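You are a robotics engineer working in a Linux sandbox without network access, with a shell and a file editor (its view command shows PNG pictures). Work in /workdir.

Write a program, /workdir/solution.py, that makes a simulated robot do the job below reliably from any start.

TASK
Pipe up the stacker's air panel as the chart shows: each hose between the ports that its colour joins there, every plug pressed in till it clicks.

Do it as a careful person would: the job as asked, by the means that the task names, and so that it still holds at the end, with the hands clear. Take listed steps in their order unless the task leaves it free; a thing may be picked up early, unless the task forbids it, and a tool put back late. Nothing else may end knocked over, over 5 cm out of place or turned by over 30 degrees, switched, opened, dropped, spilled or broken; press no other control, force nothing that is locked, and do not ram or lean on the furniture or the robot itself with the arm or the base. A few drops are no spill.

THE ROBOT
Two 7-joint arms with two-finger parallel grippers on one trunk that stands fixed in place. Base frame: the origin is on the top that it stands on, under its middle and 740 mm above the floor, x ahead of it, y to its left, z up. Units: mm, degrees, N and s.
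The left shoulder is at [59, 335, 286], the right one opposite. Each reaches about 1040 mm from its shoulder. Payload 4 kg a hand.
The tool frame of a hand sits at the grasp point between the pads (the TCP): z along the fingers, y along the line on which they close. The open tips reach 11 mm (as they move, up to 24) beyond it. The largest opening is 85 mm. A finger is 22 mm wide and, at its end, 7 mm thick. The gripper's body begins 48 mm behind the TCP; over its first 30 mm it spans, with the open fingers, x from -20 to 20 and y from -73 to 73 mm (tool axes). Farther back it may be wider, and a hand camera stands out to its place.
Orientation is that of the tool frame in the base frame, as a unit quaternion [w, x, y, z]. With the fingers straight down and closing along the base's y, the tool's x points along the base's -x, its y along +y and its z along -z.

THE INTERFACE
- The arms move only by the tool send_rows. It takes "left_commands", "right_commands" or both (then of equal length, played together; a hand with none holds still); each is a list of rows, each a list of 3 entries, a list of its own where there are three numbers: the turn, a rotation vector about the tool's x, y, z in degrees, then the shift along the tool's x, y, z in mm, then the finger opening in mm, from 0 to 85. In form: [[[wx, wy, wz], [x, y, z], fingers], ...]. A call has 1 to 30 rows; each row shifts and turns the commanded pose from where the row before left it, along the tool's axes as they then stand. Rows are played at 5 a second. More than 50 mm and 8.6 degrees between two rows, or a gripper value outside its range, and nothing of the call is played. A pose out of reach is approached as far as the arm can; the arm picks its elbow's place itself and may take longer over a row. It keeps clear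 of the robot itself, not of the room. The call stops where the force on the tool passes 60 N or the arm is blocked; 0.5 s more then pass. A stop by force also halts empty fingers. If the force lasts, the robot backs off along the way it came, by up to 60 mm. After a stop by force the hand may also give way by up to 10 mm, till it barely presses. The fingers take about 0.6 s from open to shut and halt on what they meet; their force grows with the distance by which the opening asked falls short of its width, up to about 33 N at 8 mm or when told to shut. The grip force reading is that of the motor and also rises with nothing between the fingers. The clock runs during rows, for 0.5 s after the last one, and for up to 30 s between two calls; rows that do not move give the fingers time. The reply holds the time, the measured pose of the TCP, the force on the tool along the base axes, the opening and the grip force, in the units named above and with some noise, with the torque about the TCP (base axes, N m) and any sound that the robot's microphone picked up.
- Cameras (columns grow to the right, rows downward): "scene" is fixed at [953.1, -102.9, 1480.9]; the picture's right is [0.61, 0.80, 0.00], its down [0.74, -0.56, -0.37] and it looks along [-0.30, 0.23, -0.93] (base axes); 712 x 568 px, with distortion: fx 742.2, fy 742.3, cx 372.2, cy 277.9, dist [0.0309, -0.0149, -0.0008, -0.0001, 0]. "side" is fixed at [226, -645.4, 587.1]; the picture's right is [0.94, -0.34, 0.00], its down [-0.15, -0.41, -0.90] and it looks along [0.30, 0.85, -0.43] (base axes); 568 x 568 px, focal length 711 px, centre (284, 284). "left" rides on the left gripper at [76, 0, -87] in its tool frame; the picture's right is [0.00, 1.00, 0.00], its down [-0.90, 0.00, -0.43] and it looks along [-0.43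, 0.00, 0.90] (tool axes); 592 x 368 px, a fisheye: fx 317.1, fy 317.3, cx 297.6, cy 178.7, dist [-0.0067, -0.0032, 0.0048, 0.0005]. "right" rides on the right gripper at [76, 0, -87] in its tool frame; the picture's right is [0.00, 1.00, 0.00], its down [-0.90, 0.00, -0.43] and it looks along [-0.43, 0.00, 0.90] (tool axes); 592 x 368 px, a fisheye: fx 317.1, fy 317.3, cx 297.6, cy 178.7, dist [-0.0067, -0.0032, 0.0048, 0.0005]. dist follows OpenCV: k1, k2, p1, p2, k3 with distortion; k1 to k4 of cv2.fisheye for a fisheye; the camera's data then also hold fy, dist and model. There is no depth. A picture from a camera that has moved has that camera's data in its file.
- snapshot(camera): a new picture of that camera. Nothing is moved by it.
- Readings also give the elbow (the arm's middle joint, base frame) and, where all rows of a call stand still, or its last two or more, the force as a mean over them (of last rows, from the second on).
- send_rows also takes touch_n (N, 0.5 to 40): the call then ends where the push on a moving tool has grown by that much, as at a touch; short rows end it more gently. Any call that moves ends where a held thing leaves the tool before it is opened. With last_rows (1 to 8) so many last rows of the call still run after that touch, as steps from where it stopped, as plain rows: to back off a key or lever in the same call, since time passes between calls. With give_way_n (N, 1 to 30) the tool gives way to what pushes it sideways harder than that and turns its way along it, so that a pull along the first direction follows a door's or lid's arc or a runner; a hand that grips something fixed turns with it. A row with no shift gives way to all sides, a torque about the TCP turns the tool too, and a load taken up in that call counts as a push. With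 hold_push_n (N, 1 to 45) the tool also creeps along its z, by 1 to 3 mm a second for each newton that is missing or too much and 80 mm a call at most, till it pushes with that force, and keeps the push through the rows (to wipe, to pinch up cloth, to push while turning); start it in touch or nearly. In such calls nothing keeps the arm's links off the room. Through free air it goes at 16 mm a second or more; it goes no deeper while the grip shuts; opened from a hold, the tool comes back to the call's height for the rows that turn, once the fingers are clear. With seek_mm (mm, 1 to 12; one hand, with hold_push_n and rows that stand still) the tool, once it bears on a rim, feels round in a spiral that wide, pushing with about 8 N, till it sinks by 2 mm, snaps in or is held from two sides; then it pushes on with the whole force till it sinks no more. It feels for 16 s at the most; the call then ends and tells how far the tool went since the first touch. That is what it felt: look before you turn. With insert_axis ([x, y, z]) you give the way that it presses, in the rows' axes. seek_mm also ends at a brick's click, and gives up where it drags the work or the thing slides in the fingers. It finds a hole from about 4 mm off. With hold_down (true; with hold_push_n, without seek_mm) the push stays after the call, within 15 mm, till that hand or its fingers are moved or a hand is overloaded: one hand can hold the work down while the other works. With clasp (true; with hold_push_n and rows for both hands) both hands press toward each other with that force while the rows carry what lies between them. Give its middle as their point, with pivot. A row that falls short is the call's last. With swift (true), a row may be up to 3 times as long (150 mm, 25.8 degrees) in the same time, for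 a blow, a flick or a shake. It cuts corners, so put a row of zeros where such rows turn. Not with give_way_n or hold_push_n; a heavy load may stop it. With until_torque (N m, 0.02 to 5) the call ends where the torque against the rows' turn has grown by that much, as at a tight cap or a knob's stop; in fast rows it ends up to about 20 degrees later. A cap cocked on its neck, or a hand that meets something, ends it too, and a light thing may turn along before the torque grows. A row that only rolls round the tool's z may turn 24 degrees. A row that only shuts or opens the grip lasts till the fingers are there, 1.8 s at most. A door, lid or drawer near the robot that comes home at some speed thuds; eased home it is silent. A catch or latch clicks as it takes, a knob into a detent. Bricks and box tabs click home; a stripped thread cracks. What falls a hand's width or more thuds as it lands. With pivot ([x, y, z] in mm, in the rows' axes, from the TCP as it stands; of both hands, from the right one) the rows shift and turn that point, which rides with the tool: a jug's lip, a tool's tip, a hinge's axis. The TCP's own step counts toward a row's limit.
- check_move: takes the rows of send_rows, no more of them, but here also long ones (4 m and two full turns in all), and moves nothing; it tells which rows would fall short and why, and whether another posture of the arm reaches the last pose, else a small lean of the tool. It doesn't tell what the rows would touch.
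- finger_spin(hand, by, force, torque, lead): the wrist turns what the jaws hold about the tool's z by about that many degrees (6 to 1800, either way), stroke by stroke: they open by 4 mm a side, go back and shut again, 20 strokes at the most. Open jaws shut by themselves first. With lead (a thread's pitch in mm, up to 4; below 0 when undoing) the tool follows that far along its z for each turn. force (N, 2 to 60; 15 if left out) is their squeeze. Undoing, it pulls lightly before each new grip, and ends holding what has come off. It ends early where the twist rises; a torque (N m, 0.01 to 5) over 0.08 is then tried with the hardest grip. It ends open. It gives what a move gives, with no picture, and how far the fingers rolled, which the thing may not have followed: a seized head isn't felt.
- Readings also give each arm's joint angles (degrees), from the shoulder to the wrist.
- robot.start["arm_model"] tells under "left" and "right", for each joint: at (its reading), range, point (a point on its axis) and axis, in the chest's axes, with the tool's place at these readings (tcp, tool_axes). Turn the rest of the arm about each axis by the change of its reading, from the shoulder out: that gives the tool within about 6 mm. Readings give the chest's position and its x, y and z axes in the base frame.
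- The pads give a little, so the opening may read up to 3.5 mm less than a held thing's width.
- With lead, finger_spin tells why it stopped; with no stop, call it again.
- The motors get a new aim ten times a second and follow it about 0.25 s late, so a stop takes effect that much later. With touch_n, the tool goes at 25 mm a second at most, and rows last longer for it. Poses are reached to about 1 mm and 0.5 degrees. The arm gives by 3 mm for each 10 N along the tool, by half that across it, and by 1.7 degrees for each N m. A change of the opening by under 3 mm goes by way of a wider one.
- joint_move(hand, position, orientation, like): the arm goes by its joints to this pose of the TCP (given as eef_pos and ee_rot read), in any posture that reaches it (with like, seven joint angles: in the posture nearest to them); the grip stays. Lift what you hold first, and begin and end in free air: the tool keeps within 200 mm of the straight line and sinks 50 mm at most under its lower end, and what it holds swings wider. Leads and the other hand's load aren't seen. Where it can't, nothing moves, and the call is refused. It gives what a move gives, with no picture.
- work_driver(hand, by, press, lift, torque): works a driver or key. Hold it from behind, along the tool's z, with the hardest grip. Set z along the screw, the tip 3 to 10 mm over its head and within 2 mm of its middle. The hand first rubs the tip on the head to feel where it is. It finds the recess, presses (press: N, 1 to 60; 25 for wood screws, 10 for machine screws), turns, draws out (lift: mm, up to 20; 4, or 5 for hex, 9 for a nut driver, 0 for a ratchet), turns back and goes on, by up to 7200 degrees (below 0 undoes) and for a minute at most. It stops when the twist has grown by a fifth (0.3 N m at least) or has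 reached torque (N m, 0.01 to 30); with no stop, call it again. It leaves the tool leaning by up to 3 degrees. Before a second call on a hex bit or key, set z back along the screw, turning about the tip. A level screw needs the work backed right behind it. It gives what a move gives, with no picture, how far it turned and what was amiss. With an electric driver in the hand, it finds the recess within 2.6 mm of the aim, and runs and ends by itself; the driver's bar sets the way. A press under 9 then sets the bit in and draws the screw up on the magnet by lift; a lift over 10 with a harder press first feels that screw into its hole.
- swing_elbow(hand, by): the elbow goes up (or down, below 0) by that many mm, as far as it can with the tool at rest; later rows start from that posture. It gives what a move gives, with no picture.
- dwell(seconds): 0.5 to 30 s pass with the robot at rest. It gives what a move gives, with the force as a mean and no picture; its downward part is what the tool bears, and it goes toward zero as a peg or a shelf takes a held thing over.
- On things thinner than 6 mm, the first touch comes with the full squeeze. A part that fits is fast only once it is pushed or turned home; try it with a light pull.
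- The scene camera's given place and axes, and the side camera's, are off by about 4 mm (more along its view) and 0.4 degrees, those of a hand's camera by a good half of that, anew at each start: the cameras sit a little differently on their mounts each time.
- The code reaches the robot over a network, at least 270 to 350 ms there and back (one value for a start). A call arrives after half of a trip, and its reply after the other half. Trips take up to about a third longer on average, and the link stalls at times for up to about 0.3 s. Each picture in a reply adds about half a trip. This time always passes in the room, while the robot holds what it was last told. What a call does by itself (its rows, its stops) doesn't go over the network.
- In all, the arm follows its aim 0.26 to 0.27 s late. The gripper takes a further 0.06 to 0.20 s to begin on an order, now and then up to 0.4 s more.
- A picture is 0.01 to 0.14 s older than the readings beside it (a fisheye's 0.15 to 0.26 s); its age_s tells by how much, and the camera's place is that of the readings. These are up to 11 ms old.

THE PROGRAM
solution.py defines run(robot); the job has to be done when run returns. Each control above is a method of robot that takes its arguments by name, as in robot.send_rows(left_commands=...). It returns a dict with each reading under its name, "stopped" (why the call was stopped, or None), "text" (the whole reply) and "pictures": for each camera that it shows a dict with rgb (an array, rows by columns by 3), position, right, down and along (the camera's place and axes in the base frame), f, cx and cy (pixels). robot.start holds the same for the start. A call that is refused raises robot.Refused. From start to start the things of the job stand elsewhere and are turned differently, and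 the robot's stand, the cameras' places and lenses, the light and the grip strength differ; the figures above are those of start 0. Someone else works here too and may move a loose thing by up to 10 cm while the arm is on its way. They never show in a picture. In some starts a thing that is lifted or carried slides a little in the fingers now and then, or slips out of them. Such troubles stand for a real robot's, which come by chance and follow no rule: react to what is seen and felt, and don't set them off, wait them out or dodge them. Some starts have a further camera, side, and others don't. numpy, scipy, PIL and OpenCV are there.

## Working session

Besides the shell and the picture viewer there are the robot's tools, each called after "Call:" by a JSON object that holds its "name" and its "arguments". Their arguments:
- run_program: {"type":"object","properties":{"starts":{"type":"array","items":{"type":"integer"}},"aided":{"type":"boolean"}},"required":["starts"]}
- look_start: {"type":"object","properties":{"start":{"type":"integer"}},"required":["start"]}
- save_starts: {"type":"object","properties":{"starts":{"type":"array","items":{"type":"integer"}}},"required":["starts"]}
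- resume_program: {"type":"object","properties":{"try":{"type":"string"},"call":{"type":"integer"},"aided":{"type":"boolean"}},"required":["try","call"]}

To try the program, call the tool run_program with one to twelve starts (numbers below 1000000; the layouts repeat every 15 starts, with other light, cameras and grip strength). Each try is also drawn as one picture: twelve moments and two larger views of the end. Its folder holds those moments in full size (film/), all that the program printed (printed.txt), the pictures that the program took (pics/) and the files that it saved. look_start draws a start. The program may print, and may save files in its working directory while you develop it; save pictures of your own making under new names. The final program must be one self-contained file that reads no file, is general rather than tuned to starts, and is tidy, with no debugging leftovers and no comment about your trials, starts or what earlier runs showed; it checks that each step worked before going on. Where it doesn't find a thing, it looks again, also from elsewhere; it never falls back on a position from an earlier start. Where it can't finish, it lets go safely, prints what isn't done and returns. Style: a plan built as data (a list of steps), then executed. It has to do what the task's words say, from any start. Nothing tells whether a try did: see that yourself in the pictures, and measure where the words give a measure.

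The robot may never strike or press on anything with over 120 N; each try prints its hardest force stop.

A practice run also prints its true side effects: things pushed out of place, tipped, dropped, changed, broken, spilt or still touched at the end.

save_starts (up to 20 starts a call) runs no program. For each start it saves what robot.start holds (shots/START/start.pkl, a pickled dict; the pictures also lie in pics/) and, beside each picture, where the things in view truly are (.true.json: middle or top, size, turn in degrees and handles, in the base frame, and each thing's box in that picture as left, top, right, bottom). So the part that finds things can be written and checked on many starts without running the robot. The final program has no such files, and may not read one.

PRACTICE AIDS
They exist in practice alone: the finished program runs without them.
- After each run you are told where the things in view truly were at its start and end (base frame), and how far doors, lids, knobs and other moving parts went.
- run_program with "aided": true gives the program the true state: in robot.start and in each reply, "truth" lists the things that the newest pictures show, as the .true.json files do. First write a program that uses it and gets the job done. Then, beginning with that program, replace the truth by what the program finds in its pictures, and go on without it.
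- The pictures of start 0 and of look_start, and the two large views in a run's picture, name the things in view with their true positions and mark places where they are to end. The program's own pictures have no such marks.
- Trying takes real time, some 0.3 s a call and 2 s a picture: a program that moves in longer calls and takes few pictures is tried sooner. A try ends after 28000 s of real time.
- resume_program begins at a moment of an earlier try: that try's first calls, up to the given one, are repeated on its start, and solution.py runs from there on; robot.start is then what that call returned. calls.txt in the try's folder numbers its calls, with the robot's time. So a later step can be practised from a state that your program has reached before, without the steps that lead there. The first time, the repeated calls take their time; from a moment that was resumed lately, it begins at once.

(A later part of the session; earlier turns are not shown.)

```bash
cd /workdir/dev; cat src/40_view.py src/48_outline.py src/50_plugs.py
```

```text
# ---------------------------------------------------------------- pictures

class Mount:
    """What is learnt about one camera: how it really sits, and the colour it gives the bench."""

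    def __init__(self, spread):
        self.spread = np.array(spread, float)
        self.tints = []
        self.learn(np.zeros(6))

    def learn(self, error):
        self.error, self.correction = error, small_pose(error)


class View:
    """One picture with the geometry of its camera."""

    def __init__(self, picture, mount, tool=None, opening=None):
        self.mount, self.tool, self.opening = mount, tool, opening
        u, _, v = np.linalg.svd(np.array([picture["right"], picture["down"], picture["along"]], float).T)
        self.given = Pose(np.array(picture["position"], float), u @ v)
        self.f = np.array([picture["f"], picture.get("fy", picture["f"])], float)
        self.centre = np.array([picture["cx"], picture["cy"]], float)
        self.k = np.array(picture.get("dist", np.zeros(5)), float)
        self.fisheye = picture.get("model") == "fisheye"
        rgb = np.asarray(picture["rgb"], np.float32)
        self.rgb = rgb / self._bench_colour(rgb)
        self.layers = {}
        self.free = self._past_fingers()

    def _bench_colour(self, rgb):
        pixels = rgb[::3, ::3].reshape(-1, 3) + 1
        grey = pixels.mean(1)
        pale = np.ptp(pixels, axis=1) < 0.4 * grey
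        low, high = np.percentile(grey[pale], (60, 95))
        colour = np.median(pixels[pale & (grey >= low) & (grey <= high)], 0)
        self.mount.tints.append(colour / colour.mean())
        return (np.median(self.mount.tints, 0) * colour.mean()).astype(np.float32)

    def _past_fingers(self):
        """One where the picture shows the room, zero where it shows the hand that carries the camera."""
        free = np.ones(self.rgb.shape[:2], np.float32)
        if self.tool is not None:
            h, tip = self.opening / 2, finger_reach(self.opening)
            parts = ([(11, h, tip), (11, h + 8, tip), (11, h, tip - 38), (11, h + 15, tip - 38), (11, h + 12, tip - 14)],
                     [(20, h + 2, tip - 40), (14, h + 38, tip - 48), (14, h / 2 + 56, -84), (20, 6, -84)],
                     [(30, 0, -70), (30, 30, -70), (30, 0, -80), (30, 30, -80)])
            for corners, side in itertools.product(parts, (1, -1)):
                points = self.tool.points([(x * s, y * side, z) for x, y, z in corners for s in (1, -1)])
                cv2.fillConvexPoly(free, cv2.convexHull(self.project(points).round().astype(np.int32)), 0)
        return free

    @property
    def pose(self):
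        return self.given * self.mount.correction

    def _distort(self, n):
        k, x, y = self.k, n[..., :1], n[..., 1:]
        r2 = x * x + y * y
        if self.fisheye:
            return n * (1 + r2 * (k[0] + r2 * (k[1] + r2 * (k[2] + r2 * k[3]))))
        skew = np.concatenate([2 * k[2] * x * y + k[3] * (r2 + 2 * x * x), k[2] * (r2 + 2 * y * y) + 2 * k[3] * x * y], -1)
        return n * (1 + r2 * (k[0] + r2 * (k[1] + r2 * k[4]))) + skew

    def project(self, points, pose=None):
        c = (pose or self.pose).local(points)
        if self.fisheye:
            r = np.hypot(c[..., :1], c[..., 1:2]) + 1e-9
            n = c[..., :2] / r * np.minimum(np.arctan2(r, c[..., 2:]), 1.6)
        else:
            n = np.clip(c[..., :2] / np.maximum(c[..., 2:], 1), -1.5, 1.5)
        return self._distort(n) * self.f + self.centre

    def rays(self, pixels):
        seen = (np.asarray(pixels, float) - self.centre) / self.f
        n = seen.copy()
        for _ in range(6):
            n += seen - self._distort(n)
        r = norm(n)[..., None] + 1e-9
        c = np.concatenate([n * np.sin(r) / r, np.cos(r)] if self.fisheye else [n, np.ones_like(r)], -1)
        return unit(c) @ self.pose.R.T

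    def on_level(self, pixels, z):
        """Where these pixels' rays meet the level z."""
        rays, eye = self.rays(pixels), self.pose.p
        return eye + rays * (z - eye[2]) / np.minimum(rays[..., 2:], -1e-3)

    def shows(self, points):
        return self.sample(self.free, points) > 0.99

    def sample(self, layer, points):
        """The layer's values at the places where these points show."""
        return values_at(layer, self.project(points))

    def pixel_size(self, points):
        """How many mm a pixel spans at these points."""
        return norm(points - self.given.p) / self.f[0]

    def layer(self, colour):
        """How much each pixel looks like this colour, from 0 to 1."""
        if colour not in self.layers:
            self.layers[colour] = likeness(self.rgb, colour) * self.free
        return self.layers[colour]


def values_at(layer, pixels, blend=cv2.INTER_LINEAR):
    """A layer's values at these pixels; zero outside the picture."""
    flat = pixels.astype(np.float32).reshape(-1, 2)
    values = cv2.remap(layer, np.resize(flat, (-(-len(flat) // 1024), 1024, 2)), None, blend)
    return values.reshape((-1,) + layer.shape[2:])[:len(flat)].reshape(pixels.shape[:-1] + layer.shape[2:])


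def likeness(rgb, colour):
    """For colours given as shares of the bench's colour."""
    r, g, b = np.moveaxis(rgb, -1, 0)
    top = rgb.max(-1) + 0.06
    if colour == "blue":
        return ramp((b - np.maximum(r, g)) / top, 0.10, 0.40)
    if colour == "green":
        return ramp((g - r) / top, 0.12, 0.42) * ramp((g - b) / top, 0.0, 0.10)
    if colour == "red":
        return ramp((r - np.maximum(g, b)) / top, 0.15, 0.55) * ramp((g - b) / top, 0.22, 0.12)
    if colour == "black":
        return ramp(np.log(top), -0.1, -2.1) * ramp(np.ptp(rgb, axis=-1) / top, 0.45, 0.25)
    golden = ramp((np.minimum(r, g) - b) / top, 0.12, 0.52)
    if colour == "yellow":
        return golden * ramp(g / (r + 0.01), 0.76, 0.86)
    return golden * ramp(g / (r + 0.01), 0.50, 0.62)


def contrast(colour, inside, outside):
    """How well two likenesses fit a thing of this colour against something else; a shadow is half black."""
    if colour == "black":
        return ramp(inside, 0.15, 0.35) * np.clip(5 * (inside - outside), -1, 1)
    return inside - outside


def blobs(layer, smallest, largest):
    """The middles of the patches in a layer whose area in pixels lies between these."""
    _, _, stats, middles = cv2.connectedComponentsWithStats((layer > 0.5).astype(np.uint8))
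    area = stats[1:, cv2.CC_STAT_AREA]
    return middles[1:][(area >= smallest) & (area <= largest)]


def peaks(layer, radius, least, most=60):
    """The pixels, strongest first, at which a layer shows a round patch of about this radius."""
    patch = cv2.GaussianBlur(layer, (0, 0), 0.6 * radius) - cv2.GaussianBlur(layer, (0, 0), 1.5 * radius)
    size = 2 * int(np.ceil(radius)) + 1
    rows, cols = np.nonzero((patch >= cv2.dilate(patch, np.ones((size, size), np.uint8))) & (patch > least))
    return np.stack([cols, rows], -1)[np.argsort(-patch[rows, cols])[:most]].astype(float)


# ---------------------------------------------------------------- measuring a plug by the outline of its sleeve

SIDE_POINTS = grid([-1.0, 1.0], np.linspace(-10.5, 10.5, 8))             # side, place along the sleeve
END_POINTS = grid([-1.0, 1.0], np.radians([-60, -49, -38, 38, 49, 60]))  # end, angle round its rim
RIM_RADIUS, RIM_HALF = 7.85, 12.75                                       # a sleeve's size as its rounded edges show it
EDGE_NOISE, VIEW_SHIFT, VIEW_BLOOM = 0.3, 0.7, 0.2                       # pixels, mm, pixels


def outline(view, middles, axes, nudge=0.0):
    """The pixels of points on the outlines of sleeves; nudge slides the points along the outline."""
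    middles, axes = middles[..., None, :], axes[..., None, :]
    eye = view.pose.p - middles
    height = dot(eye, axes)[..., None]
    near, share = unit(eye - height * axes), RIM_RADIUS / np.maximum(norm(eye - height * axes)[..., None], 9)
    across = np.cross(axes, near)
    side, along = (v[:, None] for v in SIDE_POINTS)
    sides = (along + nudge) * axes + RIM_RADIUS * (side * np.sqrt(1 - share ** 2) * across + share * near)
    end, angle = END_POINTS[0][:, None], END_POINTS[1][:, None] + nudge / RIM_RADIUS
    bulge = np.where(end * height > RIM_HALF, -1, 1)
    ends = end * RIM_HALF * axes + RIM_RADIUS * (np.sin(angle) * across + bulge * np.cos(angle) * near)
    return view.project(middles + np.concatenate([sides, ends], -2))


def find_edges(view, colour, middle, axis, reach):
    """Seeks the sleeve's edge across its outline: the pixels, the normals, which are found and which are in sight."""
    pixels = outline(view, middle, axis)
    normals = unit(outline(view, middle, axis, 0.3) - pixels)[:, ::-1] * [1, -1]
    normals *= np.sign(dot(normals, pixels - view.project(middle)))[:, None]
    t = np.arange(-reach - 3, reach + 3.01, 0.25)
    lines = pixels[:, None] + t[:, None] * normals[:, None]
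    rgb, like = values_at(view.rgb, lines, cv2.INTER_CUBIC), values_at(view.layer(colour), lines)
    slope = norm(np.roll(rgb, 2, 1) - np.roll(rgb, -2, 1))
    leaves = contrast(colour, np.roll(like, 7, 1), np.roll(like, -7, 1))
    best = (slope / (rgb.max(-1) + 0.3) * leaves.clip(0) * np.exp(-0.5 * (t / reach) ** 2) * (np.abs(t) <= reach)).argmax(1)
    rows = np.arange(len(best))
    weight = (slope - 0.5 * slope[rows, best, None]).clip(1e-9) * (np.abs(t - t[best, None]) < 1.6)
    offset = weight @ t / weight.sum(1)
    free = values_at(view.free, lines)
    in_sight = free[:, np.abs(t) <= 3].min(1) > 0.99
    return pixels + offset[:, None] * normals, normals, in_sight & (leaves[rows, best] > 0.25), in_sight


def measure(views, plug, level=None):
    """Fits a plug to its edges in the pictures, as lying flat with its middle at a level if one is given.

    Each picture may be a little shifted and blurred on its own.
    """
    base = frame(plug.axis, UP if plug.lying else [1, 0, 0])
    x = np.zeros(5 + 3 * len(views))
    spread = np.array([30, 30, 30, 40, 40] + [VIEW_SHIFT, VIEW_SHIFT, VIEW_BLOOM] * len(views))
    steps = np.vstack([np.zeros(len(x)), 0.02 * np.eye(len(x))])

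    def unpack(x):
        own = x[..., 5:].reshape(x.shape[:-1] + (-1, 3))
        middle = plug.middle + x[..., :3]
        axis = unit(np.insert(np.radians(x[..., 3:5]), 2, 1.0, -1) @ base.T)
        return middle, axis, [(middle + own[..., i, :2] @ view.pose.R[:, :2].T, own[..., i, 2:]) for i, view in enumerate(views)]

    for reach in (6.0, 4.0, 2.5, 2.0):
        _, axis, seen = unpack(x)
        edges = [find_edges(view, plug.colour, place, axis, reach) for view, (place, _) in zip(views, seen)]
        found = np.concatenate([edge[2] for edge in edges])
        for _ in range(4):
            middle, axis, seen = unpack(x + steps)
            misses = np.hstack([dot(outline(view, place, axis) - pixels, normals) + bloom
                                for view, (place, bloom), (pixels, normals, _, _) in zip(views, seen, edges)]) / EDGE_NOISE
            beliefs = (x + steps) / spread
            if level is not None:
                beliefs = np.column_stack([beliefs, (middle[:, 2] - level) / 0.6, np.degrees(axis[:, 2]) / 1.0])
            trust = found / np.sqrt(1 + (misses[0] / reach) ** 2)
            terms = np.hstack([misses * trust, beliefs])
            J = (terms[1:] - terms[0]) / 0.02
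            x = x - np.linalg.solve(J @ J.T + 0.02 * np.eye(len(x)), J @ terms[0])
    in_sight = np.array([edge[3] for edge in edges])
    errors = np.where(found, np.abs(misses[0]), 99).reshape(in_sight.shape)
    middle, axis, seen = unpack(x)
    fit = Plug(plug.colour, middle, axis, views=list(views), flat=level is not None)
    fit.misfit = (4 * np.log1p((np.minimum(errors, 5) / 2) ** 2) * in_sight).sum() + (beliefs[0] ** 2).sum()
    agreement = ((errors < 3) & in_sight).sum(1) / np.maximum(in_sight.sum(1), 14)
    matches = agreement * [plug_match(view, plug.colour, place[None], axis[None])[0] * (0.4 + 0.6 * trail(view, fit))
                           for view, (place, _) in zip(views, seen)]
    fit.match = matches.max() + 0.25 * np.sort([0, *matches])[-2]
    fit.agreed = agreement.min() > 0.5 and matches.min() > 0.2
    return fit


# ---------------------------------------------------------------- finding the plugs

def plug_match(view, colour, middles, axes):
    """How well plugs at these places explain a picture, up to about 1; what is hidden counts for nothing."""
    sight = unit(middles - view.pose.p)
    facing = dot(sight, axes)[:, None, None]
    side = unit(np.cross(axes, sight))[:, None]
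    depth = np.cross(axes[:, None], side)
    ahead = np.cross(sight[:, None], side)
    step = np.maximum(1.3, 1.1 * view.pixel_size(middles))[:, None, None]

    # Six parts of four pairs of points each, one point on the plug's colour and one off it: the sleeve's
    # two sides, its two ends where nipple and ferrule leave them free, the hose, and the sleeve's middle.
    across, along = (v[:, None] for v in grid([-1.0, 1.0], [-9.5, -3.0, 3.0, 9.5]))
    outline, outward = [along * axes[:, None] + SLEEVE_RADIUS * across * side], [across * side]
    end, across = (v[:, None] for v in grid([-1.0, 1.0], [-0.78, -0.65, 0.65, 0.78]))
    bulge = end * np.sqrt(1 - across ** 2) * np.sign(facing)
    outline.append(end * SLEEVE_HALF * axes[:, None] + SLEEVE_RADIUS * (across * side + bulge * depth))
    outward.append(end * ahead)
    outline, outward = np.concatenate(outline, 1), np.concatenate(outward, 1)
    along, across = (v[:, None] for v in grid([-28.0, -35.0], [-1.0, 1.0]))
    hose, flank = along * axes[:, None], across * (HOSE_RADIUS + 2.5 + step) * side
    core = np.array([[-8.0], [-3.0], [3.0], [8.0]]) * axes[:, None]
    front = np.array([[21.0], [25.0], [29.0], [33.0]]) * axes[:, None]
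    inside = np.concatenate([outline - step * outward, hose, core], 1)
    outside = np.concatenate([outline + step * outward, hose + flank, front], 1)
    values = view.sample(view.layer(colour) + 2 * view.free, middles[:, None] + np.stack([inside, outside]))
    seen = (values.min(0) >= 1.999).reshape(-1, 6, 4)
    parts = (contrast(colour, *(values - 2)).reshape(-1, 6, 4) * seen).sum(-1) / 4
    share = seen.mean(-1)
    worst = np.where(share > 0.4, parts / np.maximum(share, 0.4), 1).min(-1)
    return 0.65 * parts.mean(-1) + 0.35 * worst * share.mean(-1)


def trail(view, plug):
    """How clearly a picture shows a hose that leaves the plug, from 0 to 1; what is hidden counts for half."""
    root, back = view.project(plug.at(np.array([-23.0, -24.0]))) @ [1, 1j]
    size = view.pixel_size(plug.middle)
    stretch = np.clip(abs(back - root) * size, 0.6, 1.0) / size
    lean, bend = (v[:, None] for v in grid(np.radians(np.arange(-24, 25, 8)), np.radians(np.arange(-10, 11, 2))))
    course = np.exp(1j * (np.angle(back - root) + lean + bend * np.arange(12)))
    flank = 1j * course * ((HOSE_RADIUS + 3) / size + 1)
    points = root + 5 * stretch * np.cumsum(course, 1) + np.array([0, 1, -1])[:, None, None] * flank
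    values = values_at(view.layer(plug.colour) + 2 * view.free, np.stack([points.real, points.imag], -1)) - 2
    ridge = contrast(plug.colour, values[0], values[1:].max(0)).clip(0, 0.7) / 0.7
    return np.where(values.min(0) > -0.001, ridge, 0.5).mean(1).max()


def polish(view, plug, level=None):
    """The plug near this one that matches a picture best; lying flat at a level if one is given."""
    R = frame(plug.axis, UP if plug.lying else [1, 0, 0])
    spread = [3, 3, 1e-6, 1e-6, 8] if level else [5, 5, 5, 14, 14]

    def unpack(x):
        return plug.middle + x[..., :3], unit(np.insert(np.radians(x[..., 3:]), 2, 1.0, -1) @ R.T)

    x, match = anneal(lambda x: plug_match(view, plug.colour, *unpack(x)), np.zeros(5), spread, 8, 72)
    return Plug(plug.colour, *unpack(x), match)


def distinct(plugs, view, gap=11.0):
    """The best matching plugs first, without those that show in the same place as a better one."""
    kept = []
    for plug in sorted(plugs, key=lambda p: -p.match):
        sight = plug.middle - view.pose.p
        if all(norm(np.cross(sight, unit(other.middle - view.pose.p))) > gap for other in kept):
            kept.append(plug)
    return kept


def likeliest(view, colour, middles, axes, most):
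    """Those of these plugs that a picture bears out best."""
    match = plug_match(view, colour, middles, axes)
    plugs = distinct([Plug(colour, middles[i], axes[i], match[i]) for i in np.argsort(-match)[:600]], view)[:5 * most]
    return sorted(plugs, key=lambda plug: -plug.match - 0.6 * trail(view, plug))[:most]


def spot_lying(view, colour, allowed, most=3):
    """The plugs that seem to lie flat on the bench in a picture, at allowed places."""
    size = abs(view.pose.p[2]) / view.f[0] * 1.15
    middles = view.on_level(peaks(view.layer(colour), SLEEVE_RADIUS / size, 0.06, 150), SLEEVE_RADIUS)
    middles = middles[allowed(middles)]
    if not len(middles):
        return []
    index, yaw, along = grid(np.arange(len(middles)), np.arange(0, 360, 15), [-4, 0, 4])
    plugs = likeliest(view, colour, middles[index] + along[:, None] * heading(yaw), heading(yaw), most)
    return [polish(view, plug, SLEEVE_RADIUS) for plug in plugs]


def spot_anywhere(view, colour, allowed, most=3):
    """The plugs, at any height and slope, that a picture seems to show at allowed places."""
    pixels = np.concatenate([peaks(view.layer(colour), radius, 0.06, 40) for radius in (7, 11, 17)])
    middles = (view.pose.p + np.geomspace(95, 460, 13)[:, None, None] * view.rays(pixels)).reshape(-1, 3)
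    middles = middles[allowed(middles)]
    if not len(middles):
        return []
    slopes = [(0, 1), (18, 6), (42, 10), (66, 14), (90, 20), (118, 12), (150, 6)]
    axes = np.concatenate([heading(np.arange(n) * 360 / n) * np.sin(np.radians(s)) - UP * np.cos(np.radians(s))
                           for s, n in slopes])
    i, j = grid(np.arange(len(middles)), np.arange(len(axes)))
    return [polish(view, plug) for plug in likeliest(view, colour, middles[i], axes[j], most)]


def spot(view, colour, room, allowed):
    """The plugs that a hand's picture shows at allowed places, measured, the clearest first."""
    guesses = spot_lying(view, colour, allowed) + spot_anywhere(view, colour, allowed)
    plugs = [settle([view], plug, room) for plug in guesses if plug.match > 0.35]
    return distinct([plug for plug in plugs if allowed(plug.middle[None])[0]], view)


def settle(views, plug, room):
    """Measures a plug; as lying flat on the bench or the plate unless the pictures tell otherwise."""
    eye = views[-1].pose.p
    sight = unit(plug.middle - eye)
    best = measure(views, plug)
    if len(views) == 1:
        mirrored = Plug(plug.colour, best.middle, best.axis - 2 * (best.axis @ sight) * sight)
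        best = min(best, measure(views, mirrored), key=lambda fit: fit.misfit + 25 * fit.axis[2] ** 2 * (1 - fit.axis[2] ** 2))
    if best.middle[2] < 35 and sight[2] < -0.2:
        level = SLEEVE_RADIUS + min(room.ground(best.middle), PANEL_BLOCKS[0, 4])
        middle = best.middle + (len(views) == 1) * sight * (level - best.middle[2]) / sight[2]
        flat = measure(views, Plug(plug.colour, middle, unit(best.axis - sight * best.axis[2] / sight[2])), level)
        if flat.misfit < best.misfit + 18:
            return flat
    return best


def follow_up(view, known, fresh, room):
    """A known plug measured anew with one more picture, in which these plugs were spotted; None if it isn't there."""
    sight = view.pose.p - known.middle
    views = [old for old in known.views if angle_between(old.pose.p - known.middle, sight) > 15][-2:] + [view]
    starts = [known] + [plug for plug in fresh if norm(plug.middle - known.middle) < 25]
    fits = [fit for fit in (settle(views, start, room) for start in starts) if fit.agreed]
    if not fits and certain(known) and any(norm(np.cross(plug.middle - known.middle, unit(sight))) < 4 for plug in starts[1:]):
        return replace(known, views=views)
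    return min(fits, key=lambda fit: fit.misfit, default=None)


def certain(plug):
    """Whether a plug is known well enough to reach for it: seen lying flat, or from two sides."""
    sights = np.array([view.pose.p - plug.middle for view in plug.views]).reshape(-1, 3)
    spread = angle_between(sights[:, None], sights).max(initial=0)
    return plug.match > 0.62 and (spread > 28 or plug.flat and norm(sights).min() < 330)


def fit_sway(views, hose):
    """Bends the model of a hose between its two plugs to where the pictures show it."""
    layers = [cv2.GaussianBlur(view.layer(hose.colour), (0, 0), 1.5)
              - cv2.GaussianBlur(view.layer(hose.colour), (0, 0), 3.0 / view.pixel_size(hose.plugs[0].middle) + 4)
              for view in views]

    def score(x):
        curves = hose_curves(*hose.plugs, x.reshape(-1, 2, 3))
        match = [view.sample(layer, curves).clip(0, 0.3).mean(-1) for view, layer in zip(views, layers)]
        return np.mean(match, 0) / 0.3 - 0.05 * (x ** 2).mean(-1) / 50 ** 2

    hose.sway = anneal(score, np.zeros(6), [45, 45, 5] * 2, 10, 240)[0].reshape(2, 3)
```

```bash
cd /workdir/dev; cat src/65_route.py; cat log.py; cat ops.py v1.py t32.py ed1.py
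```

```text
# ---------------------------------------------------------------- getting about

BLOCKED = 1000.0  # costs are in seconds' worth; this one means that it can't be done
CLEAR = 15.0  # the clearance from the hoses beyond which the hand may move without feeling its way
LEAST_SPARE = 14.0  # of an arm's reach
CLUTTER_HEIGHT = 80.0  # left free for whatever lies about outside the work area


class Pilot:
    """Moves one arm at a time through the room without hitting anything."""

    def __init__(self, rig, room):
        self.rig, self.room = rig, room

    def take_stock(self, hand=None, carried=None):
        """Makes obstacles of the robot, of the other arm if a hand is named, and of all hoses not carried."""
        capsules = [(0 * UP, 900 * UP, 28), (np.array([-60.0, 0, 60]), 60 * UP, 70)]
        for arm in self.rig.arms.values():
            capsules += [(arm.shoulder * [1, 1, 0], arm.shoulder - 60 * UP, 48),
                         (arm.shoulder - 40 * UP, arm.shoulder, 72)]
        if hand is not None:
            places, _, tool = self.rig.arms[other_hand(hand)].chain(self.rig.joints(other_hand(hand)))
            capsules += [(places[1], places[3], 100), (places[3], places[5], 100), (places[5], tool.p, 130)]
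        self.room.robot, self.cloud = capsules, self.room.cloud(carried)

    def link_gaps(self, hand, q):
        """How near the arm's links come to hard things, the links' centres and the tool's pose."""
        arm = self.rig.arms[hand]
        links, root, tool = arm.links(q)
        hard = (np.minimum(self.room.far_gap(links), links[..., 2] - 70) - arm.LINK_RADII).min(-1)
        own = np.min([norm(tool.backed(back).p[..., None, :] - links[..., :2, :]).min(-1) for back in (0, 100, 200)], 0)
        if self.room.chart is not None:
            hard = np.minimum(hard, 8 + 3 * (self.room.chart_gap(root).min(-1) - arm.ROOT_RADIUS))
        return np.minimum(hard, own - 150), links, tool

    def posture_cost(self, hand, q, hoses=True):
        """The cost of working in these postures."""
        arm = self.rig.arms[hand]
        hard, links, _ = self.link_gaps(hand, q)
        margin = arm.margin(q)
        cost = 5 * shortfall(margin, 28) + 6 * shortfall(hard, 50) + BLOCKED * ((hard < 8) | (margin < 3))
        return cost + (2 * self.cloud.cost(links, arm.LINK_RADII, 25) if hoses else 0)

    def trace(self, hand, q, poses):
        """Follows the straight way through the poses from each posture: where it ends, and its worst cost."""
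        way, cost = steps_through(poses, 35, 12), np.zeros(len(q))
        for goal in (way[i] for i in range(len(way.p))):
            q, reached = self.rig.arms[hand].follow(q, goal)
            cost = np.maximum(cost, self.posture_cost(hand, q) + BLOCKED * ~reached)
        return q, cost

    def _hazard(self, hand, q, load=None):
        """For postures on the way: the gap to hard things and a cost for coming near hoses."""
        hard, links, tool = self.link_gaps(hand, q)
        spheres = hand_spheres(max(self.rig.width(hand), 16))
        points = tool.points(spheres[:, :3])
        clutter = CLUTTER_HEIGHT * ramp(self.room.outside(tool.p), 20, 120)[..., None]
        gaps = np.min([self.room.bench_gap(points), self.room.far_gap(points), points[..., 2] - clutter], 0) - spheres[:, 3]
        soft = np.maximum(self.cloud.cost(points, spheres[:, 3], 35), self.cloud.cost(links, Arm.LINK_RADII, 35))
        soft += snag_cost(self.cloud.clearance(tool) - CLEAR - 6)
        return np.minimum(hard, gaps.min(-1)), soft + (0 if load is None else load(tool))

    def _rate(self, hand, routes, load):
        """The cost of routes that go by the joints from posture to posture."""
        legs = np.diff(routes, axis=1)
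        seconds = np.abs(legs).max(-1) / 19
        share = np.linspace(0, 1, int(np.clip(3 * seconds.max(), 8, 24)))[:, None]
        hard, soft = self._hazard(hand, routes[:, :-1, None] + share * legs[:, :, None], load)
        least = np.minimum(18, np.minimum(hard[:, 0, 0], hard[:, -1, -1]) - 3)
        cost = (1.3 + seconds * (1 + (8 * soft + 6 * shortfall(hard, 50)).mean(-1))).sum(-1) + 10 * soft.max((1, 2))
        return cost + BLOCKED * (hard.min((1, 2)) < least)

    def _detours(self, hand, start, end):
        """Sets of routes that go up and over, and then ever wider at random."""
        arm = self.rig.arms[hand]
        share, lift = grid([0, 0.25, 0.5, 0.75, 1], [50, 110, 180, 260])
        via = start + share[:, None] * (end - start)
        tools = arm.chain(via)[2]
        inward = unit((arm.shoulder - tools.p) * [1, 1, 0]) * ramp(norm(tools.p - arm.shoulder), 600, 900)[:, None]
        for part in (0.35, 0.7, 1.0):
            via = arm.follow(via, tools.shifted(part * lift[:, None] * (UP + 0.6 * inward)))[0]
        yield via[:, None]
        first, second = grid(np.arange(8), np.arange(12, 20))
        yield np.stack([via[first], via[second]], 1)
        for stops, spread in ((1, 15), (2, 15), (2, 30), (3, 35)):
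            shares = np.sort(RNG.beta(*[(2, 0.6, 0.8)[stops - 1]] * 2, (40, stops)), axis=1)[..., None]
            scatter = spread * RNG.standard_normal((40, stops, 7)) * [0.5, 0.3, 0.5, 0.6, 1, 1, 1]
            via = start + shares * (end - start) + scatter
            via[..., 1] -= np.sign(via[..., 1]) * RNG.uniform(5, 35, (40, 1))
            yield via

    def route(self, hand, start, end, load=None):
        """The cheapest way found between two postures: its cost and the postures to pass."""
        arm = self.rig.arms[hand]
        best = np.array([start, end])
        best_cost = self._rate(hand, best[None], load)[0]
        for effort, via in enumerate(self._detours(hand, start, end)):
            if best_cost < np.abs(end - start).max() / 19 + 5 + 3 * effort:
                break
            via = np.clip(via, np.maximum(arm.low + 6, [-999, -999, -999, 22, -999, -999, -999]), arm.high - 6)
            via[..., 5] = np.copysign(np.maximum(np.abs(via[..., 5]), 12), via[..., 5])
            routes = np.concatenate([np.tile(start, (len(via), 1, 1)), via, np.tile(end, (len(via), 1, 1))], 1)
            costs = self._rate(hand, routes, load)
            if costs.min() < best_cost:
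                best, best_cost = routes[costs.argmin()], costs.min()
        return best_cost, best

    def _legs(self, hand, start, end):
        """Splits a move by the joints into parts in which the tool strays little."""
        places = self.rig.arms[hand].chain(line(start, end, 15))[2].p
        strays = capsule_gap(places, places[0], places[-1] + 1e-3, 0).max()
        sinks = min(places[0, 2], places[-1, 2]) - places[:, 2].min()
        if strays < 150 and sinks < 35:
            return [end]
        middle = Arm.between(start, end)
        return self._legs(hand, start, middle) + self._legs(hand, middle, end)

    def travel_time(self, hand, q):
        return np.abs(q - self.rig.joints(hand)).max(-1) / 19

    def _choose(self, hand, postures, costs, load):
        """The index of the posture for which its own cost and that of the way there are least, and that way."""
        start = self.rig.joints(hand)
        floor = costs + self.travel_time(hand, postures)
        index = np.argsort(floor)[:min(24, np.sum(costs < BLOCKED))]
        if not len(index):
            raise Unreachable(f"the {hand} arm can't get there")
        direct = self._rate(hand, np.stack([np.tile(start, (len(index), 1)), postures[index]], 1), load)
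        best = (BLOCKED, None, None)
        for i in index[np.argsort(floor[index] + np.minimum(direct / 4, 12))][:5]:
            if best[0] > floor[i] + 8:
                cost, way = self.route(hand, start, postures[i], load)
                best = min(best, (cost + costs[i], i, way), key=lambda found: found[0])
        if best[0] >= BLOCKED:
            raise Unreachable(f"no free way for the {hand} arm")
        return best[1:]

    def travel(self, hand, postures, costs, goals=None, load=None):
        """Goes to the best of these postures, anew from where the arm is whenever it strays from the way."""
        if load is None and self.cloud.clearance(self.rig.pose(hand)) < 0:
            self.back_off(hand)
        for _ in range(4):
            i, way = self._choose(hand, postures, costs, load)
            *stops, end = (q for a, b in itertools.pairwise(way) for q in self._legs(hand, a, b))
            if all(self._leg(hand, q) for q in stops) and self._leg(hand, end, goals and goals[i]):
                return
        raise Setback(f"the {hand} arm doesn't keep to its way")

    def _leg(self, hand, q, goal=None):
        """One move by the joints; if something stops it, the arm goes back rather than pull at it."""
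        start = self.rig.joints(hand)
        try:
            return self.rig.swing(hand, q, goal)
        except Setback:
            with contextlib.suppress(Setback):
                self.rig.swing(hand, start)
            if self.rig.opening[hand] > 0:
                self.back_off(hand)
            raise

    def exits(self, hand, tool, cloud):
        """Straight ways from between the hoses out into the open: where each ends, and its cost."""
        back, ahead = -tool.R[:, 2], tool.R[:, 0]
        for cost, way in ((0, back), (0.7, back + 0.6 * ahead), (1.5, back + 1.5 * UP), (3, UP), (5, UP - 0.3 * back)):
            poses = tool.shifted(np.arange(10, 251, 20)[:, None] * unit(way))
            clearance = cloud.clearance(poses)
            in_reach = self.rig.arms[hand].spare(poses) > LEAST_SPARE + 3
            last = 3 + np.where(in_reach, np.minimum(clearance, CLEAR), -np.inf)[3:].argmax()
            cost += snag_cost(clearance[1:last + 1].min()) + 4 * shortfall(clearance[last], CLEAR) + last / 6
            yield poses[last], cost + BLOCKED * (unit(way)[2] < 0.2)

    def back_off(self, hand):
        """Feels the open hand's way out into the open, trying another way where it meets something."""
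        tool, q = self.rig.pose(hand), self.rig.joints(hand)
        self.take_stock(hand)
        rated = []
        for goal, cost in self.exits(hand, tool, self.cloud):
            end, strain = self.trace(hand, q[None], [tool, goal])
            rated.append((cost + strain[0] + 20 * shortfall(self._hazard(hand, end)[0][0], 20), goal))
        for _, goal in sorted(rated, key=lambda found: found[0])[:4]:
            self.rig.move(hand, goal, mm=10, touch_n=7)
            if norm(self.rig.pose(hand).p - goal.p) < 15:
                return
            self.rig.move(hand, tool.toward(self.rig.pose(hand), 0.25), mm=10, touch_n=10)

    def stand_at(self, hand, tools, costs=0.0):
        """Takes the empty hand to the handiest of these poses that is well clear of everything."""
        self.take_stock(hand)
        costs = costs + BLOCKED * (self.cloud.clearance(tools) < CLEAR)
        index, q = self.rig.arms[hand].postures(tools, 10)
        if not len(q):
            raise Unreachable(f"the {hand} arm can't get there")
        costs = costs[index] + 3 * shortfall(self.rig.arms[hand].margin(q), 30)
        keep = np.argsort(costs + self.travel_time(hand, q))[:400]
        hard, soft = self._hazard(hand, q[keep])
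        self.travel(hand, q[keep], costs[keep] + 40 * soft + 6 * shortfall(hard, 60) + BLOCKED * (hard < 22))

    def aim(self, hand, target, distances, elevations, azimuths=range(0, 360, 30), rate=None):
        """Points the hand's camera at the target, from the handiest of these sides."""
        distance, elevation, azimuth, roll = grid(distances, elevations, azimuths, np.arange(0, 360, 45))
        out = heading(azimuth) * np.cos(np.radians(elevation))[:, None] + UP * np.sin(np.radians(elevation))[:, None]
        eyes = Pose(target + distance[:, None] * out, frame(-out, heading(azimuth + 90)) @ spin(UP, roll))
        tools = eyes * Pose(HAND_EYE, frame(HAND_GAZE, [0, 1, 0])).inverse()
        tools = tools[(tools.R[:, 2, 2] < -0.25) & (tools.p[:, 2] > 60)]
        self.stand_at(hand, tools, 0.0 if rate is None else rate(tools))

    def park(self, hand):
        """Takes the hand up and out on its own side, away from the panel and the other arm."""
        shoulder = self.rig.arms[hand].shoulder
        outward, height, twist = grid(np.arange(10, 71, 15), [400, 480, 560], np.arange(0, 360, 60))
        tools = Pose(shoulder * [1, 1, 0] + 430 * heading(np.sign(shoulder[1]) * outward) + height[:, None] * UP,
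                     frame(-UP, heading(twist)))
        beside_panel = shoulder[1] * self.room.panel.p[1] > 0
        self.stand_at(hand, tools, np.abs(outward - (55 if beside_panel else 25)) / 6 + np.abs(height - 480) / 100)




# ---- dev logging
import pickle, time, sys, traceback
np.set_printoptions(precision=1, suppress=True, linewidth=250)
_F=open('log.txt','w'); _print=print; _T0=time.time()
def L(*a): _print(*a,file=_F,flush=True)
def print(*a): _print(f'#{_S["n"]}',*a,flush=True); L('!!',*a)
_S={'n':0,'cpu':0,'col':None,'job':None}
_call=Rig.call; _move=Rig.move
def _c(self,control,**k):
    t=time.time(); cpu=time.process_time()-_S['cpu']
    try:
        r=_call(self,control,**k)
    except Refusal as e:
        h=k.get('hand','left'); L(f"   refused {str(e)[:20]} from {self.joints(h).round().astype(int)} to {np.round(k.get('like',[0])).astype(int)} w{self.width(h)} p{self.pose(h).p} -> {np.array(k.get('position',0))}"); raise
    finally:
        _S['n']+=1; _S['cpu']=time.process_time()
    h=k.get('hand') or ('left' if 'left_commands' in k else 'right')
    n=self.now; ex=' '.join(f'{a[:5]}={b}' for a,b in k.items() if a in('touch_n','hold_push_n','seek_mm'))
    like=' dq %.0f'%np.abs(np.array(k['like'])-self.joints(h)).max() if 'like' in k else ' rows %d'%len(k.get(h+'_commands',[]))
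    L(f"   #{_S['n']} t={n['time']:.0f} cpu {cpu:.0f} real {time.time()-t:.0f} {h[0]}{like} {ex} p{self.pose(h).p} q{self.joints(h).round().astype(int)} F{self.force(h)} w{self.width(h)} {n.get('heard','')} {[v for a,v in n.items() if 'first touch' in a] or ''} {(r or '').split(': ',1)[-1][:70]}")
    for l in n['text'].split('\n'):
        if not l.startswith(('left_','right_','chest','time','heard','stopped')) and 'joints allow' not in l and 'first touch' not in l: L('      txt',l[:150])
    return r
def _m(self,hand,*goals,**k):
    r=_move(self,hand,*goals,**k); T=self.pose(hand)
    if norm(T.p-goals[-1].p)>1.5: L(f"      miss {T.p-goals[-1].p} {norm(turn_of(T.R.T@goals[-1].R)):.1f}deg")
    return r
def _true(T,col): return [t for t in T or [] if t['name']==f'{col} hose plug']
def _l(self,camera):
    cpu=time.process_time()-_S['cpu']
    r=self.robot.snapshot(camera=camera); _S['n']+=1; _S['cpu']=time.process_time()
    picture=r['pictures'][camera]
    hand = (self.pose(camera), self.width(camera)) if camera in HANDS else ()
    v=View(picture, self.mounts[camera], *hand); v.n=_S['n']; v.truth=r.get('truth')
    who='<'.join(sys._getframe(i).f_code.co_name for i in (2,3,4) )
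    P=dict(picture); P['rgb']=cv2.imencode('.png',picture['rgb'])[1]
    j=_S['job']; hold=j and j.holding and j.work or None
    state=j and dict(panel=j.room.panel and (j.room.panel.p,j.room.panel.R),chart=j.room.chart and (j.room.chart.p,j.room.chart.R),
        hoses={c:[(p.middle,p.axis,p.match,p.port) for p in h.plugs] for c,h in j.room.hoses.items()},grip=hold and (hold.grip.p,hold.grip.R),col=_S['col'])
    with open('log.pkl','ab') as f: pickle.dump(dict(n=_S['n'],cam=camera,who=who,pic=P,now={k:x for k,x in self.now.items() if k not in('pictures','arm_model','text','truth')},truth=r.get('truth'),err=self.mounts[camera].error.copy(),state=state),f)
    tp=_true(v.truth,_S['col'])
    L(f"   #{_S['n']} look {camera} ({who}) cpu {cpu:.0f} true",[(t['centre'],t['yaw'],t['tilt']) for t in tp])
    if hold and tp:
        f=self.pose(hold.hand)*hold.grip.inverse(); t=min(tp,key=lambda t:norm(t['centre']-f.p))
        L(f"      in-hand err (n,y,a) {f.local(t['centre'])-[0,0,1.5]} tilt believed {angle_between(f.R[:,2],-UP):.0f} true {t['tilt']}")
    return v
Rig.call=_c; Rig.look=_l; Rig.move=_m
def _P(p): return f"{p.middle} ax{(p.axis*100).round().astype(int)} m{p.match:.2f} v{len(p.views)}{'f' if p.flat else ''}"
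def _wrap(cls,name,before=None,after=None):
    f=getattr(cls,name)
    def g(self,*a,**k):
        if before: before(self,*a)
        r=f(self,*a,**k)
        if after: after(self,r,*a)
        return r
    setattr(cls,name,g)
def _opt(tag):
    def g(self,o,*a):
        if o is None: L(tag,None); return
        yaw=bearing(self.room.panel.R[:,0]); tilt=90-angle_between(o.grip.R[:,2],UP)
        L(f"{tag} {o.plug.colour} {o.hand} cost {o.cost:.1f} tilt {tilt:.0f} plug {self.room.panel.local(o.plug.middle)} x-from {wrap(bearing(o.start.R[:,0])-yaw):.0f}",
          f"-> {o.port} from {wrap(bearing(o.end.R[:,0])-yaw):.0f} bend {o.bend} top {max(w.p[2] for w in o.way):.0f}" if o.port else f"grip {o.grip.p} -> {self.room.panel.local(o.end.p)} dir {wrap(bearing(o.end.R[:,2])-yaw):.0f}")
    return g
def _ref(self,r,hose,*a):
    tp=_true(self.views[-1].truth,hose.colour); out=[]
    for p in r:
        t=min(tp,key=lambda t:norm(t['centre']-p.middle),default=None)
        out.append(_P(p)+('' if t is None else f" err{p.at(1.5)-t['centre']} tilt {min(angle_between(p.axis,UP),angle_between(p.axis,-UP)):.0f}/{t['tilt']}"))
    L('   refresh',' | '.join(out))
_wrap(Job,'__init__',after=lambda s,r,*a:_S.update(job=s))
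_wrap(Job,'fit',before=lambda s,c,n:(_S.update(col=c),L('== fit',c,n)))
_wrap(Scout,'refresh',after=_ref)
_wrap(Scout,'survey_ports',after=lambda s,r:L('survey',s.room.panel.p,bearing(s.room.panel.R[:,0]),s.rig.mounts[s.hand].error,[len(x[1]) for x in s.survey.sightings]))
_wrap(Scout,'find_hoses',after=lambda s,r:L('hoses',*[f"\n  {c} {[_P(p) for p in h.plugs]}" for c,h in s.room.hoses.items()]))
_wrap(Planner,'order',after=lambda s,r,*a:L('order',r,s.pauses))
for _n in('first_plug','second_plug','staging','shifting'): _wrap(Planner,_n,after=_opt(_n))
_wrap(Pilot,'route',after=lambda s,r,h,a,b,*x:L(f'      route cost {r[0]:.1f} direct time {np.abs(a-b).max()/19:.1f} stops {len(r[1])-2}') if r[0]>np.abs(a-b).max()/19+8 else 0)
def _hang(self,p,col,held):
    t=[t for t in _true(self.views[-1].truth,col) if norm(t['centre']-held)>20]
    L('   hanging',p and round(p),t and f"true rel {t[0]['centre']-held} az {bearing(t[0]['centre']-held):.0f}")
_wrap(Scout,'hanging',after=_hang)
_wrap(Planner,'turn_to_land',after=lambda s,r,w:L(f"   turn {r} {w.port} from {wrap(bearing(w.end.R[:,0])-bearing(s.room.panel.R[:,0])):.0f} bend {w.bend:.0f} finish {at_angles(w.prospects[w.port][1],bearing(w.end.R[:,0])+w.bend):.1f}"))
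_wrap(Job,'push_home',before=lambda s,k:L(f"   seat tool z {(s.work.end*s.work.grip).p}"))
_wrap(Job,'grip_higher',before=lambda s:L('   grip higher'))
_wrap(Scout,'check_ports',before=lambda s:L('== check'),after=lambda s,r:L('   checked',{c:len(h.seated) for c,h in s.room.hoses.items()}))
_run=run
def run(robot):
    try: _run(robot)
    finally:
        j=_S['job']
        pickle.dump(dict(ports={p:j.room.port(p) for p in PORTS},sway={c:h.sway for c,h in j.room.hoses.items()}),open('end.pkl','wb'))
        _print(f"real {time.time()-_T0:.0f} s, cpu {time.process_time():.0f} s")
import sys,re
for run in sys.argv[1:]:
    print('=====',run); n=0; out=[]
    for l in open(f'/workdir/runs/{run}/log.txt'):
        m=re.match(r'\s+#(\d+)',l)
        if m: n=int(m.group(1))
        l=l.strip()
        if l.startswith('survey'): print(re.sub(r'\s+',' ',l)[:50])
        if l.startswith('order'): print(l)
        m=re.match(r'(first_plug|second_plug|staging|shifting) (\w+) (\w+) cost ([\d.]+) tilt (-?\d+) plug \[(.*?)\] x-from (-?\d+) (.*)',l)
        if m:
            p=[round(float(x)) for x in m[6].split()]
            rest=re.sub(r' top \d+| bend 0.0|\.0','',m[8]) if m[1][1]!='t' and m[1]!='shifting' else ''
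            out.append(f"\n#{n} {m[1][:3]} {m[2]}{'R' if m[3]=='right' else ''} c{float(m[4]):.0f} t{m[5]} {p if m[1]!='first_plug' else ''} {'f'+m[7] if m[1]=='second_plug' else ''} {rest}")
        elif re.match(r'(first_plug|second_plug|staging|shifting) None',l): out.append(' '+l[:3]+'None')
        elif l.startswith('turn'):
            m=re.match(r'turn (\w+) (\w+) from (-?\d+) bend (-?\d+) finish ([\d.]+)',l); out.append(f" turn({m[2]} {m[3]},b{m[4]},fin{float(m[5]):.0f})")
        elif l.startswith('!!'): out.append(f' !!#{n} '+l.split(': ',1)[-1][:45])
        elif ' snap' in l: out.append(' S')
        elif ' pop' in l: out.append(f' POP#{n}')
    print(''.join(out))
# v1.py run:n,n ... : crops round the true loose plugs (circled) of the current colour; add 'f' for full pictures
from t32 import *
ims=[]; full=sys.argv[1]=='f'
for run,ns in [a.split(':') for a in sys.argv[1+full:]]:
    ns=[int(x) for x in ns.split(',')]
    run=sorted(glob.glob(f'/workdir/runs/*_start{run}'))[-1].split('/')[-1]
    for v in load(run,lambda d:d['n'] in ns):
        im=v.raw.copy(); col=v.state['col']; room=room_of(v)
        T=[t for t in v.truth or [] if t['name']==f'{col} hose plug']
        for t in T: cv2.circle(im,tuple(int(x) for x in v.project(np.array(t['centre'],float))),26,(255,0,255),1)
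        if v.cam=='scene': im=im[60:428,60:652].copy()
        ims.append(cv2.putText(im,f"{run[-2:]} {v.n} {v.cam}",(4,14),0,.5,(255,0,255),1))
save('m1',cv2.resize(mont(ims,3 if len(ims)<=9 else 4),None,fx=.85,fy=.85,interpolation=cv2.INTER_AREA))
from lib import *
def load(run,pred):
    mounts={h:Mount([2.5]*3+[.3]*3) for h in HANDS}; mounts['scene']=Mount([6]*3+[.5]*3); out=[]
    with open(f'/workdir/runs/{run}/log.pkl','rb') as f:
        while True:
            try: d=pickle.load(f)
            except EOFError: break
            if not pred(d) and d['n']>14: continue
            d['pic']['rgb']=cv2.imdecode(d['pic']['rgb'],-1)
            c=d['cam']; n=d['now']
            hand=(Pose(np.array(n[c+'_eef_pos']),q2R(n[c+'_ee_rot'])),n[c+'_grip_width']) if c in HANDS else ()
            v=View(d['pic'],mounts[c],*hand); v.raw=d['pic']['rgb']; v.n=d['n']; v.cam=c; v.who=d['who']; v.truth=d['truth']; v.now=n; v.state=d['state']; v.run=run
            mounts[c].learn(d['err'])
            if pred(d): out.append(v)
    return out
def room_of(v):
    room=Room(); s=v.state; room.panel=Pose(*s['panel']); room.chart=s['chart'] and Pose(*s['chart'])
    for c,ps in s['hoses'].items(): room.hoses[c].plugs=[Plug(c,m,a,k,p) for m,a,k,p in ps]
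    return room
RUNS=[os.path.basename(r) for r in sorted(glob.glob('/workdir/runs/012_*'))]
if __name__=='__main__':
  ims=[]
  for run in RUNS:
    out=[]
    for v in load(run,lambda d:d['who'].startswith('look<hanging')):
        room=room_of(v); col=v.state['col']; held=(v.tool*Pose(*v.state['grip']).inverse()).p
        t=[t for t in v.truth if t['name']==col+' hose plug' and norm(t['centre']-held)>20]
        def allowed(points):
            away = points - held
            return (norm(away[:, :2]) < 150) & (away[:, 2] < -70) & (away[:, 2] > -200)
        P=spot(v,col,room,allowed); p=P[0] if P else None
        if not t: out.append(f'{v.n} no truth'); continue
        rel=t[0]['centre']-held; px=v.project(np.array(t[0]['centre'],float))
        out.append(f"{v.n}:{col[:3]} r{norm(rel[:2]):.0f} z{rel[2]:.0f} "+(f"m{p.match:.1f} daz{wrap(bearing(p.middle-held)-bearing(rel)):.0f} e{norm(p.middle-t[0]['centre']):.0f}" if p else 'NONE'))
        if p is None or p.match<.4 or norm(p.middle-t[0]['centre'])>25:
            im=v.raw.copy(); cv2.circle(im,tuple(int(x) for x in px),22,(255,0,255),1); ims.append(cv2.putText(im,f"{run[-2:]} {v.n} {col}",(4,14),0,.5,(255,0,255),1))
    print(run[-2:],' | '.join(out))
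  save('m1',cv2.resize(mont(ims[:16],4),None,fx=.8,fy=.8)); print(len(ims))
import re
def sub(f,a,b,n=1):
    p='/workdir/dev/src/'+f+'.py'; s=open(p).read(); assert s.count(a)>=1,(f,a[:60]); assert n==0 or s.count(a)==n,(f,a[:60],s.count(a)); open(p,'w').write(s.replace(a,b))
def between(f,a,b,new):
    p='/workdir/dev/src/'+f+'.py'; s=open(p).read(); i=s.index(a); j=s.index(b,i) if b else len(s); open(p,'w').write(s[:i]+new+s[j:])
```

```bash
cd /workdir/dev; export OMP_NUM_THREADS=1; python3 ops.py 013_start41 013_start34; ls ../runs/013_start41 | head -20; ls ../runs/013_start41/pics | wc -l
```

```text
===== 013_start41
survey [621.6 352.8 0. ] 44.95498378866386 [-0.5 1
order [('black', 2), ('red', 2), ('yellow', 2), ('green', 2), ('blue', 2)] {}
 firNone
#19 sta black c6 t-15 [217, 214, 8]  
#34 fir black c12 t45   -> D from 120 bend 102 turn(D 125,b102,fin5) turn(D 125,b102,fin5) S !!#116 no loose black plug can be made out firNone
#121 sta red c73 t-15 [255, 15, 8]   firNone
#136 sta red c49 t35 [190, 193, 8]  
#151 fir red c49 t55   -> DOWN from 120 bend 102 turn(DOWN 120,b97,fin44) S
#186 sec red c49 t55 [35, 109, 34] f105 -> C from -180 S
#208 fir yellow c9 t55   -> IN from -150 bend 102 turn(IN -145,b98,fin3) turn(IN -140,b92,fin3) turn(IN -135,b88,fin3) S
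#245 sec yellow c5 t55 [-99, 110, 34] f-105 -> B from -165 S
#265 fir green c21 t55   -> A from -135 bend -102 !!#269 the fingers met something on their way to the
#275 fir green c22 t35   -> A from -135 bend -102 turn(OUT 30,b111,fin17) turn(OUT 30,b114,fin19) S
#317 sec green c43 t65 [-119, 191, 34] f30 -> A from -165 S
#343 fir blue c7 t55   -> AIR from -150 bend 102 turn(AIR -150,b91,fin1) S
#373 sec blue c3 t55 [-129, -67, 26] f-150 -> P from -105 S !!#430 no loose black plug can be made out !!#485 no loose black plug can be made out !!#492 fit the black hose
===== 013_start34
survey [657.2 318.1 0. ] 45.04365655309699 [-2.1 -
order [('black', 1), ('red', 2), ('black', 2), ('yellow', 2), ('green', 2), ('blue', 2)] {'black': ('D', 'red')}
survey [657.6 318.1 0. ] 45.06618595710718 [-1. -1
 firNone
#15 sta black c32 t-15 [200, 124, 9]  
#31 fir black c16 t35   -> D from 135 bend -102 turn(D 135,b-102,fin7) S !!#79 no loose black plug can be made out firNone
#85 sta red c95 t-15 [215, -4, 8]   firNone
#107 sta red c53 t15 [-245, 46, 12]  
#120 fir red c50 t55   -> DOWN from 120 bend 102 turn(DOWN 120,b102,fin44) S
#152 sec red c60 t45 [-7, 216, 13] f171 -> C from 180 S
#184 sec black c15 t55 [133, 37, 30] f60 -> UP from 120 !!#190 the black plug isn't where it was !!#228 no loose black plug can be made out
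#230 fir yellowR c12 t55   -> IN from -150 bend 102 turn(IN -145,b97,fin3) turn(IN -145,b99,fin3) S
#269 sec yellow c4 t55 [-96, 93, 34] f-150 -> B from -165 S
#292 fir green c18 t55   -> A from -120 bend -102 turn(A -120,b-114,fin9) S
#319 sec green c15 t65 [-85, 57, 34] f-165 -> OUT from 105 S
#347 fir blue c9 t55   -> P from 150 bend 102 turn(P 150,b97,fin1) S
#375 sec blue c3 t55 [-116, -68, 26] f-150 -> AIR from 165 S
#411 sec black c18 t65 [128, 36, 34] f45 -> UP from 105 !!#417 the fingers closed to 0 mm, not on the black  !!#463 no loose black plug can be made out !!#504 no loose black plug can be made out !!#510 fit the black hose
calls.txt
end.pkl
film
film.png
log.pkl
log.txt
pics
printed.txt
solution.py
298
```

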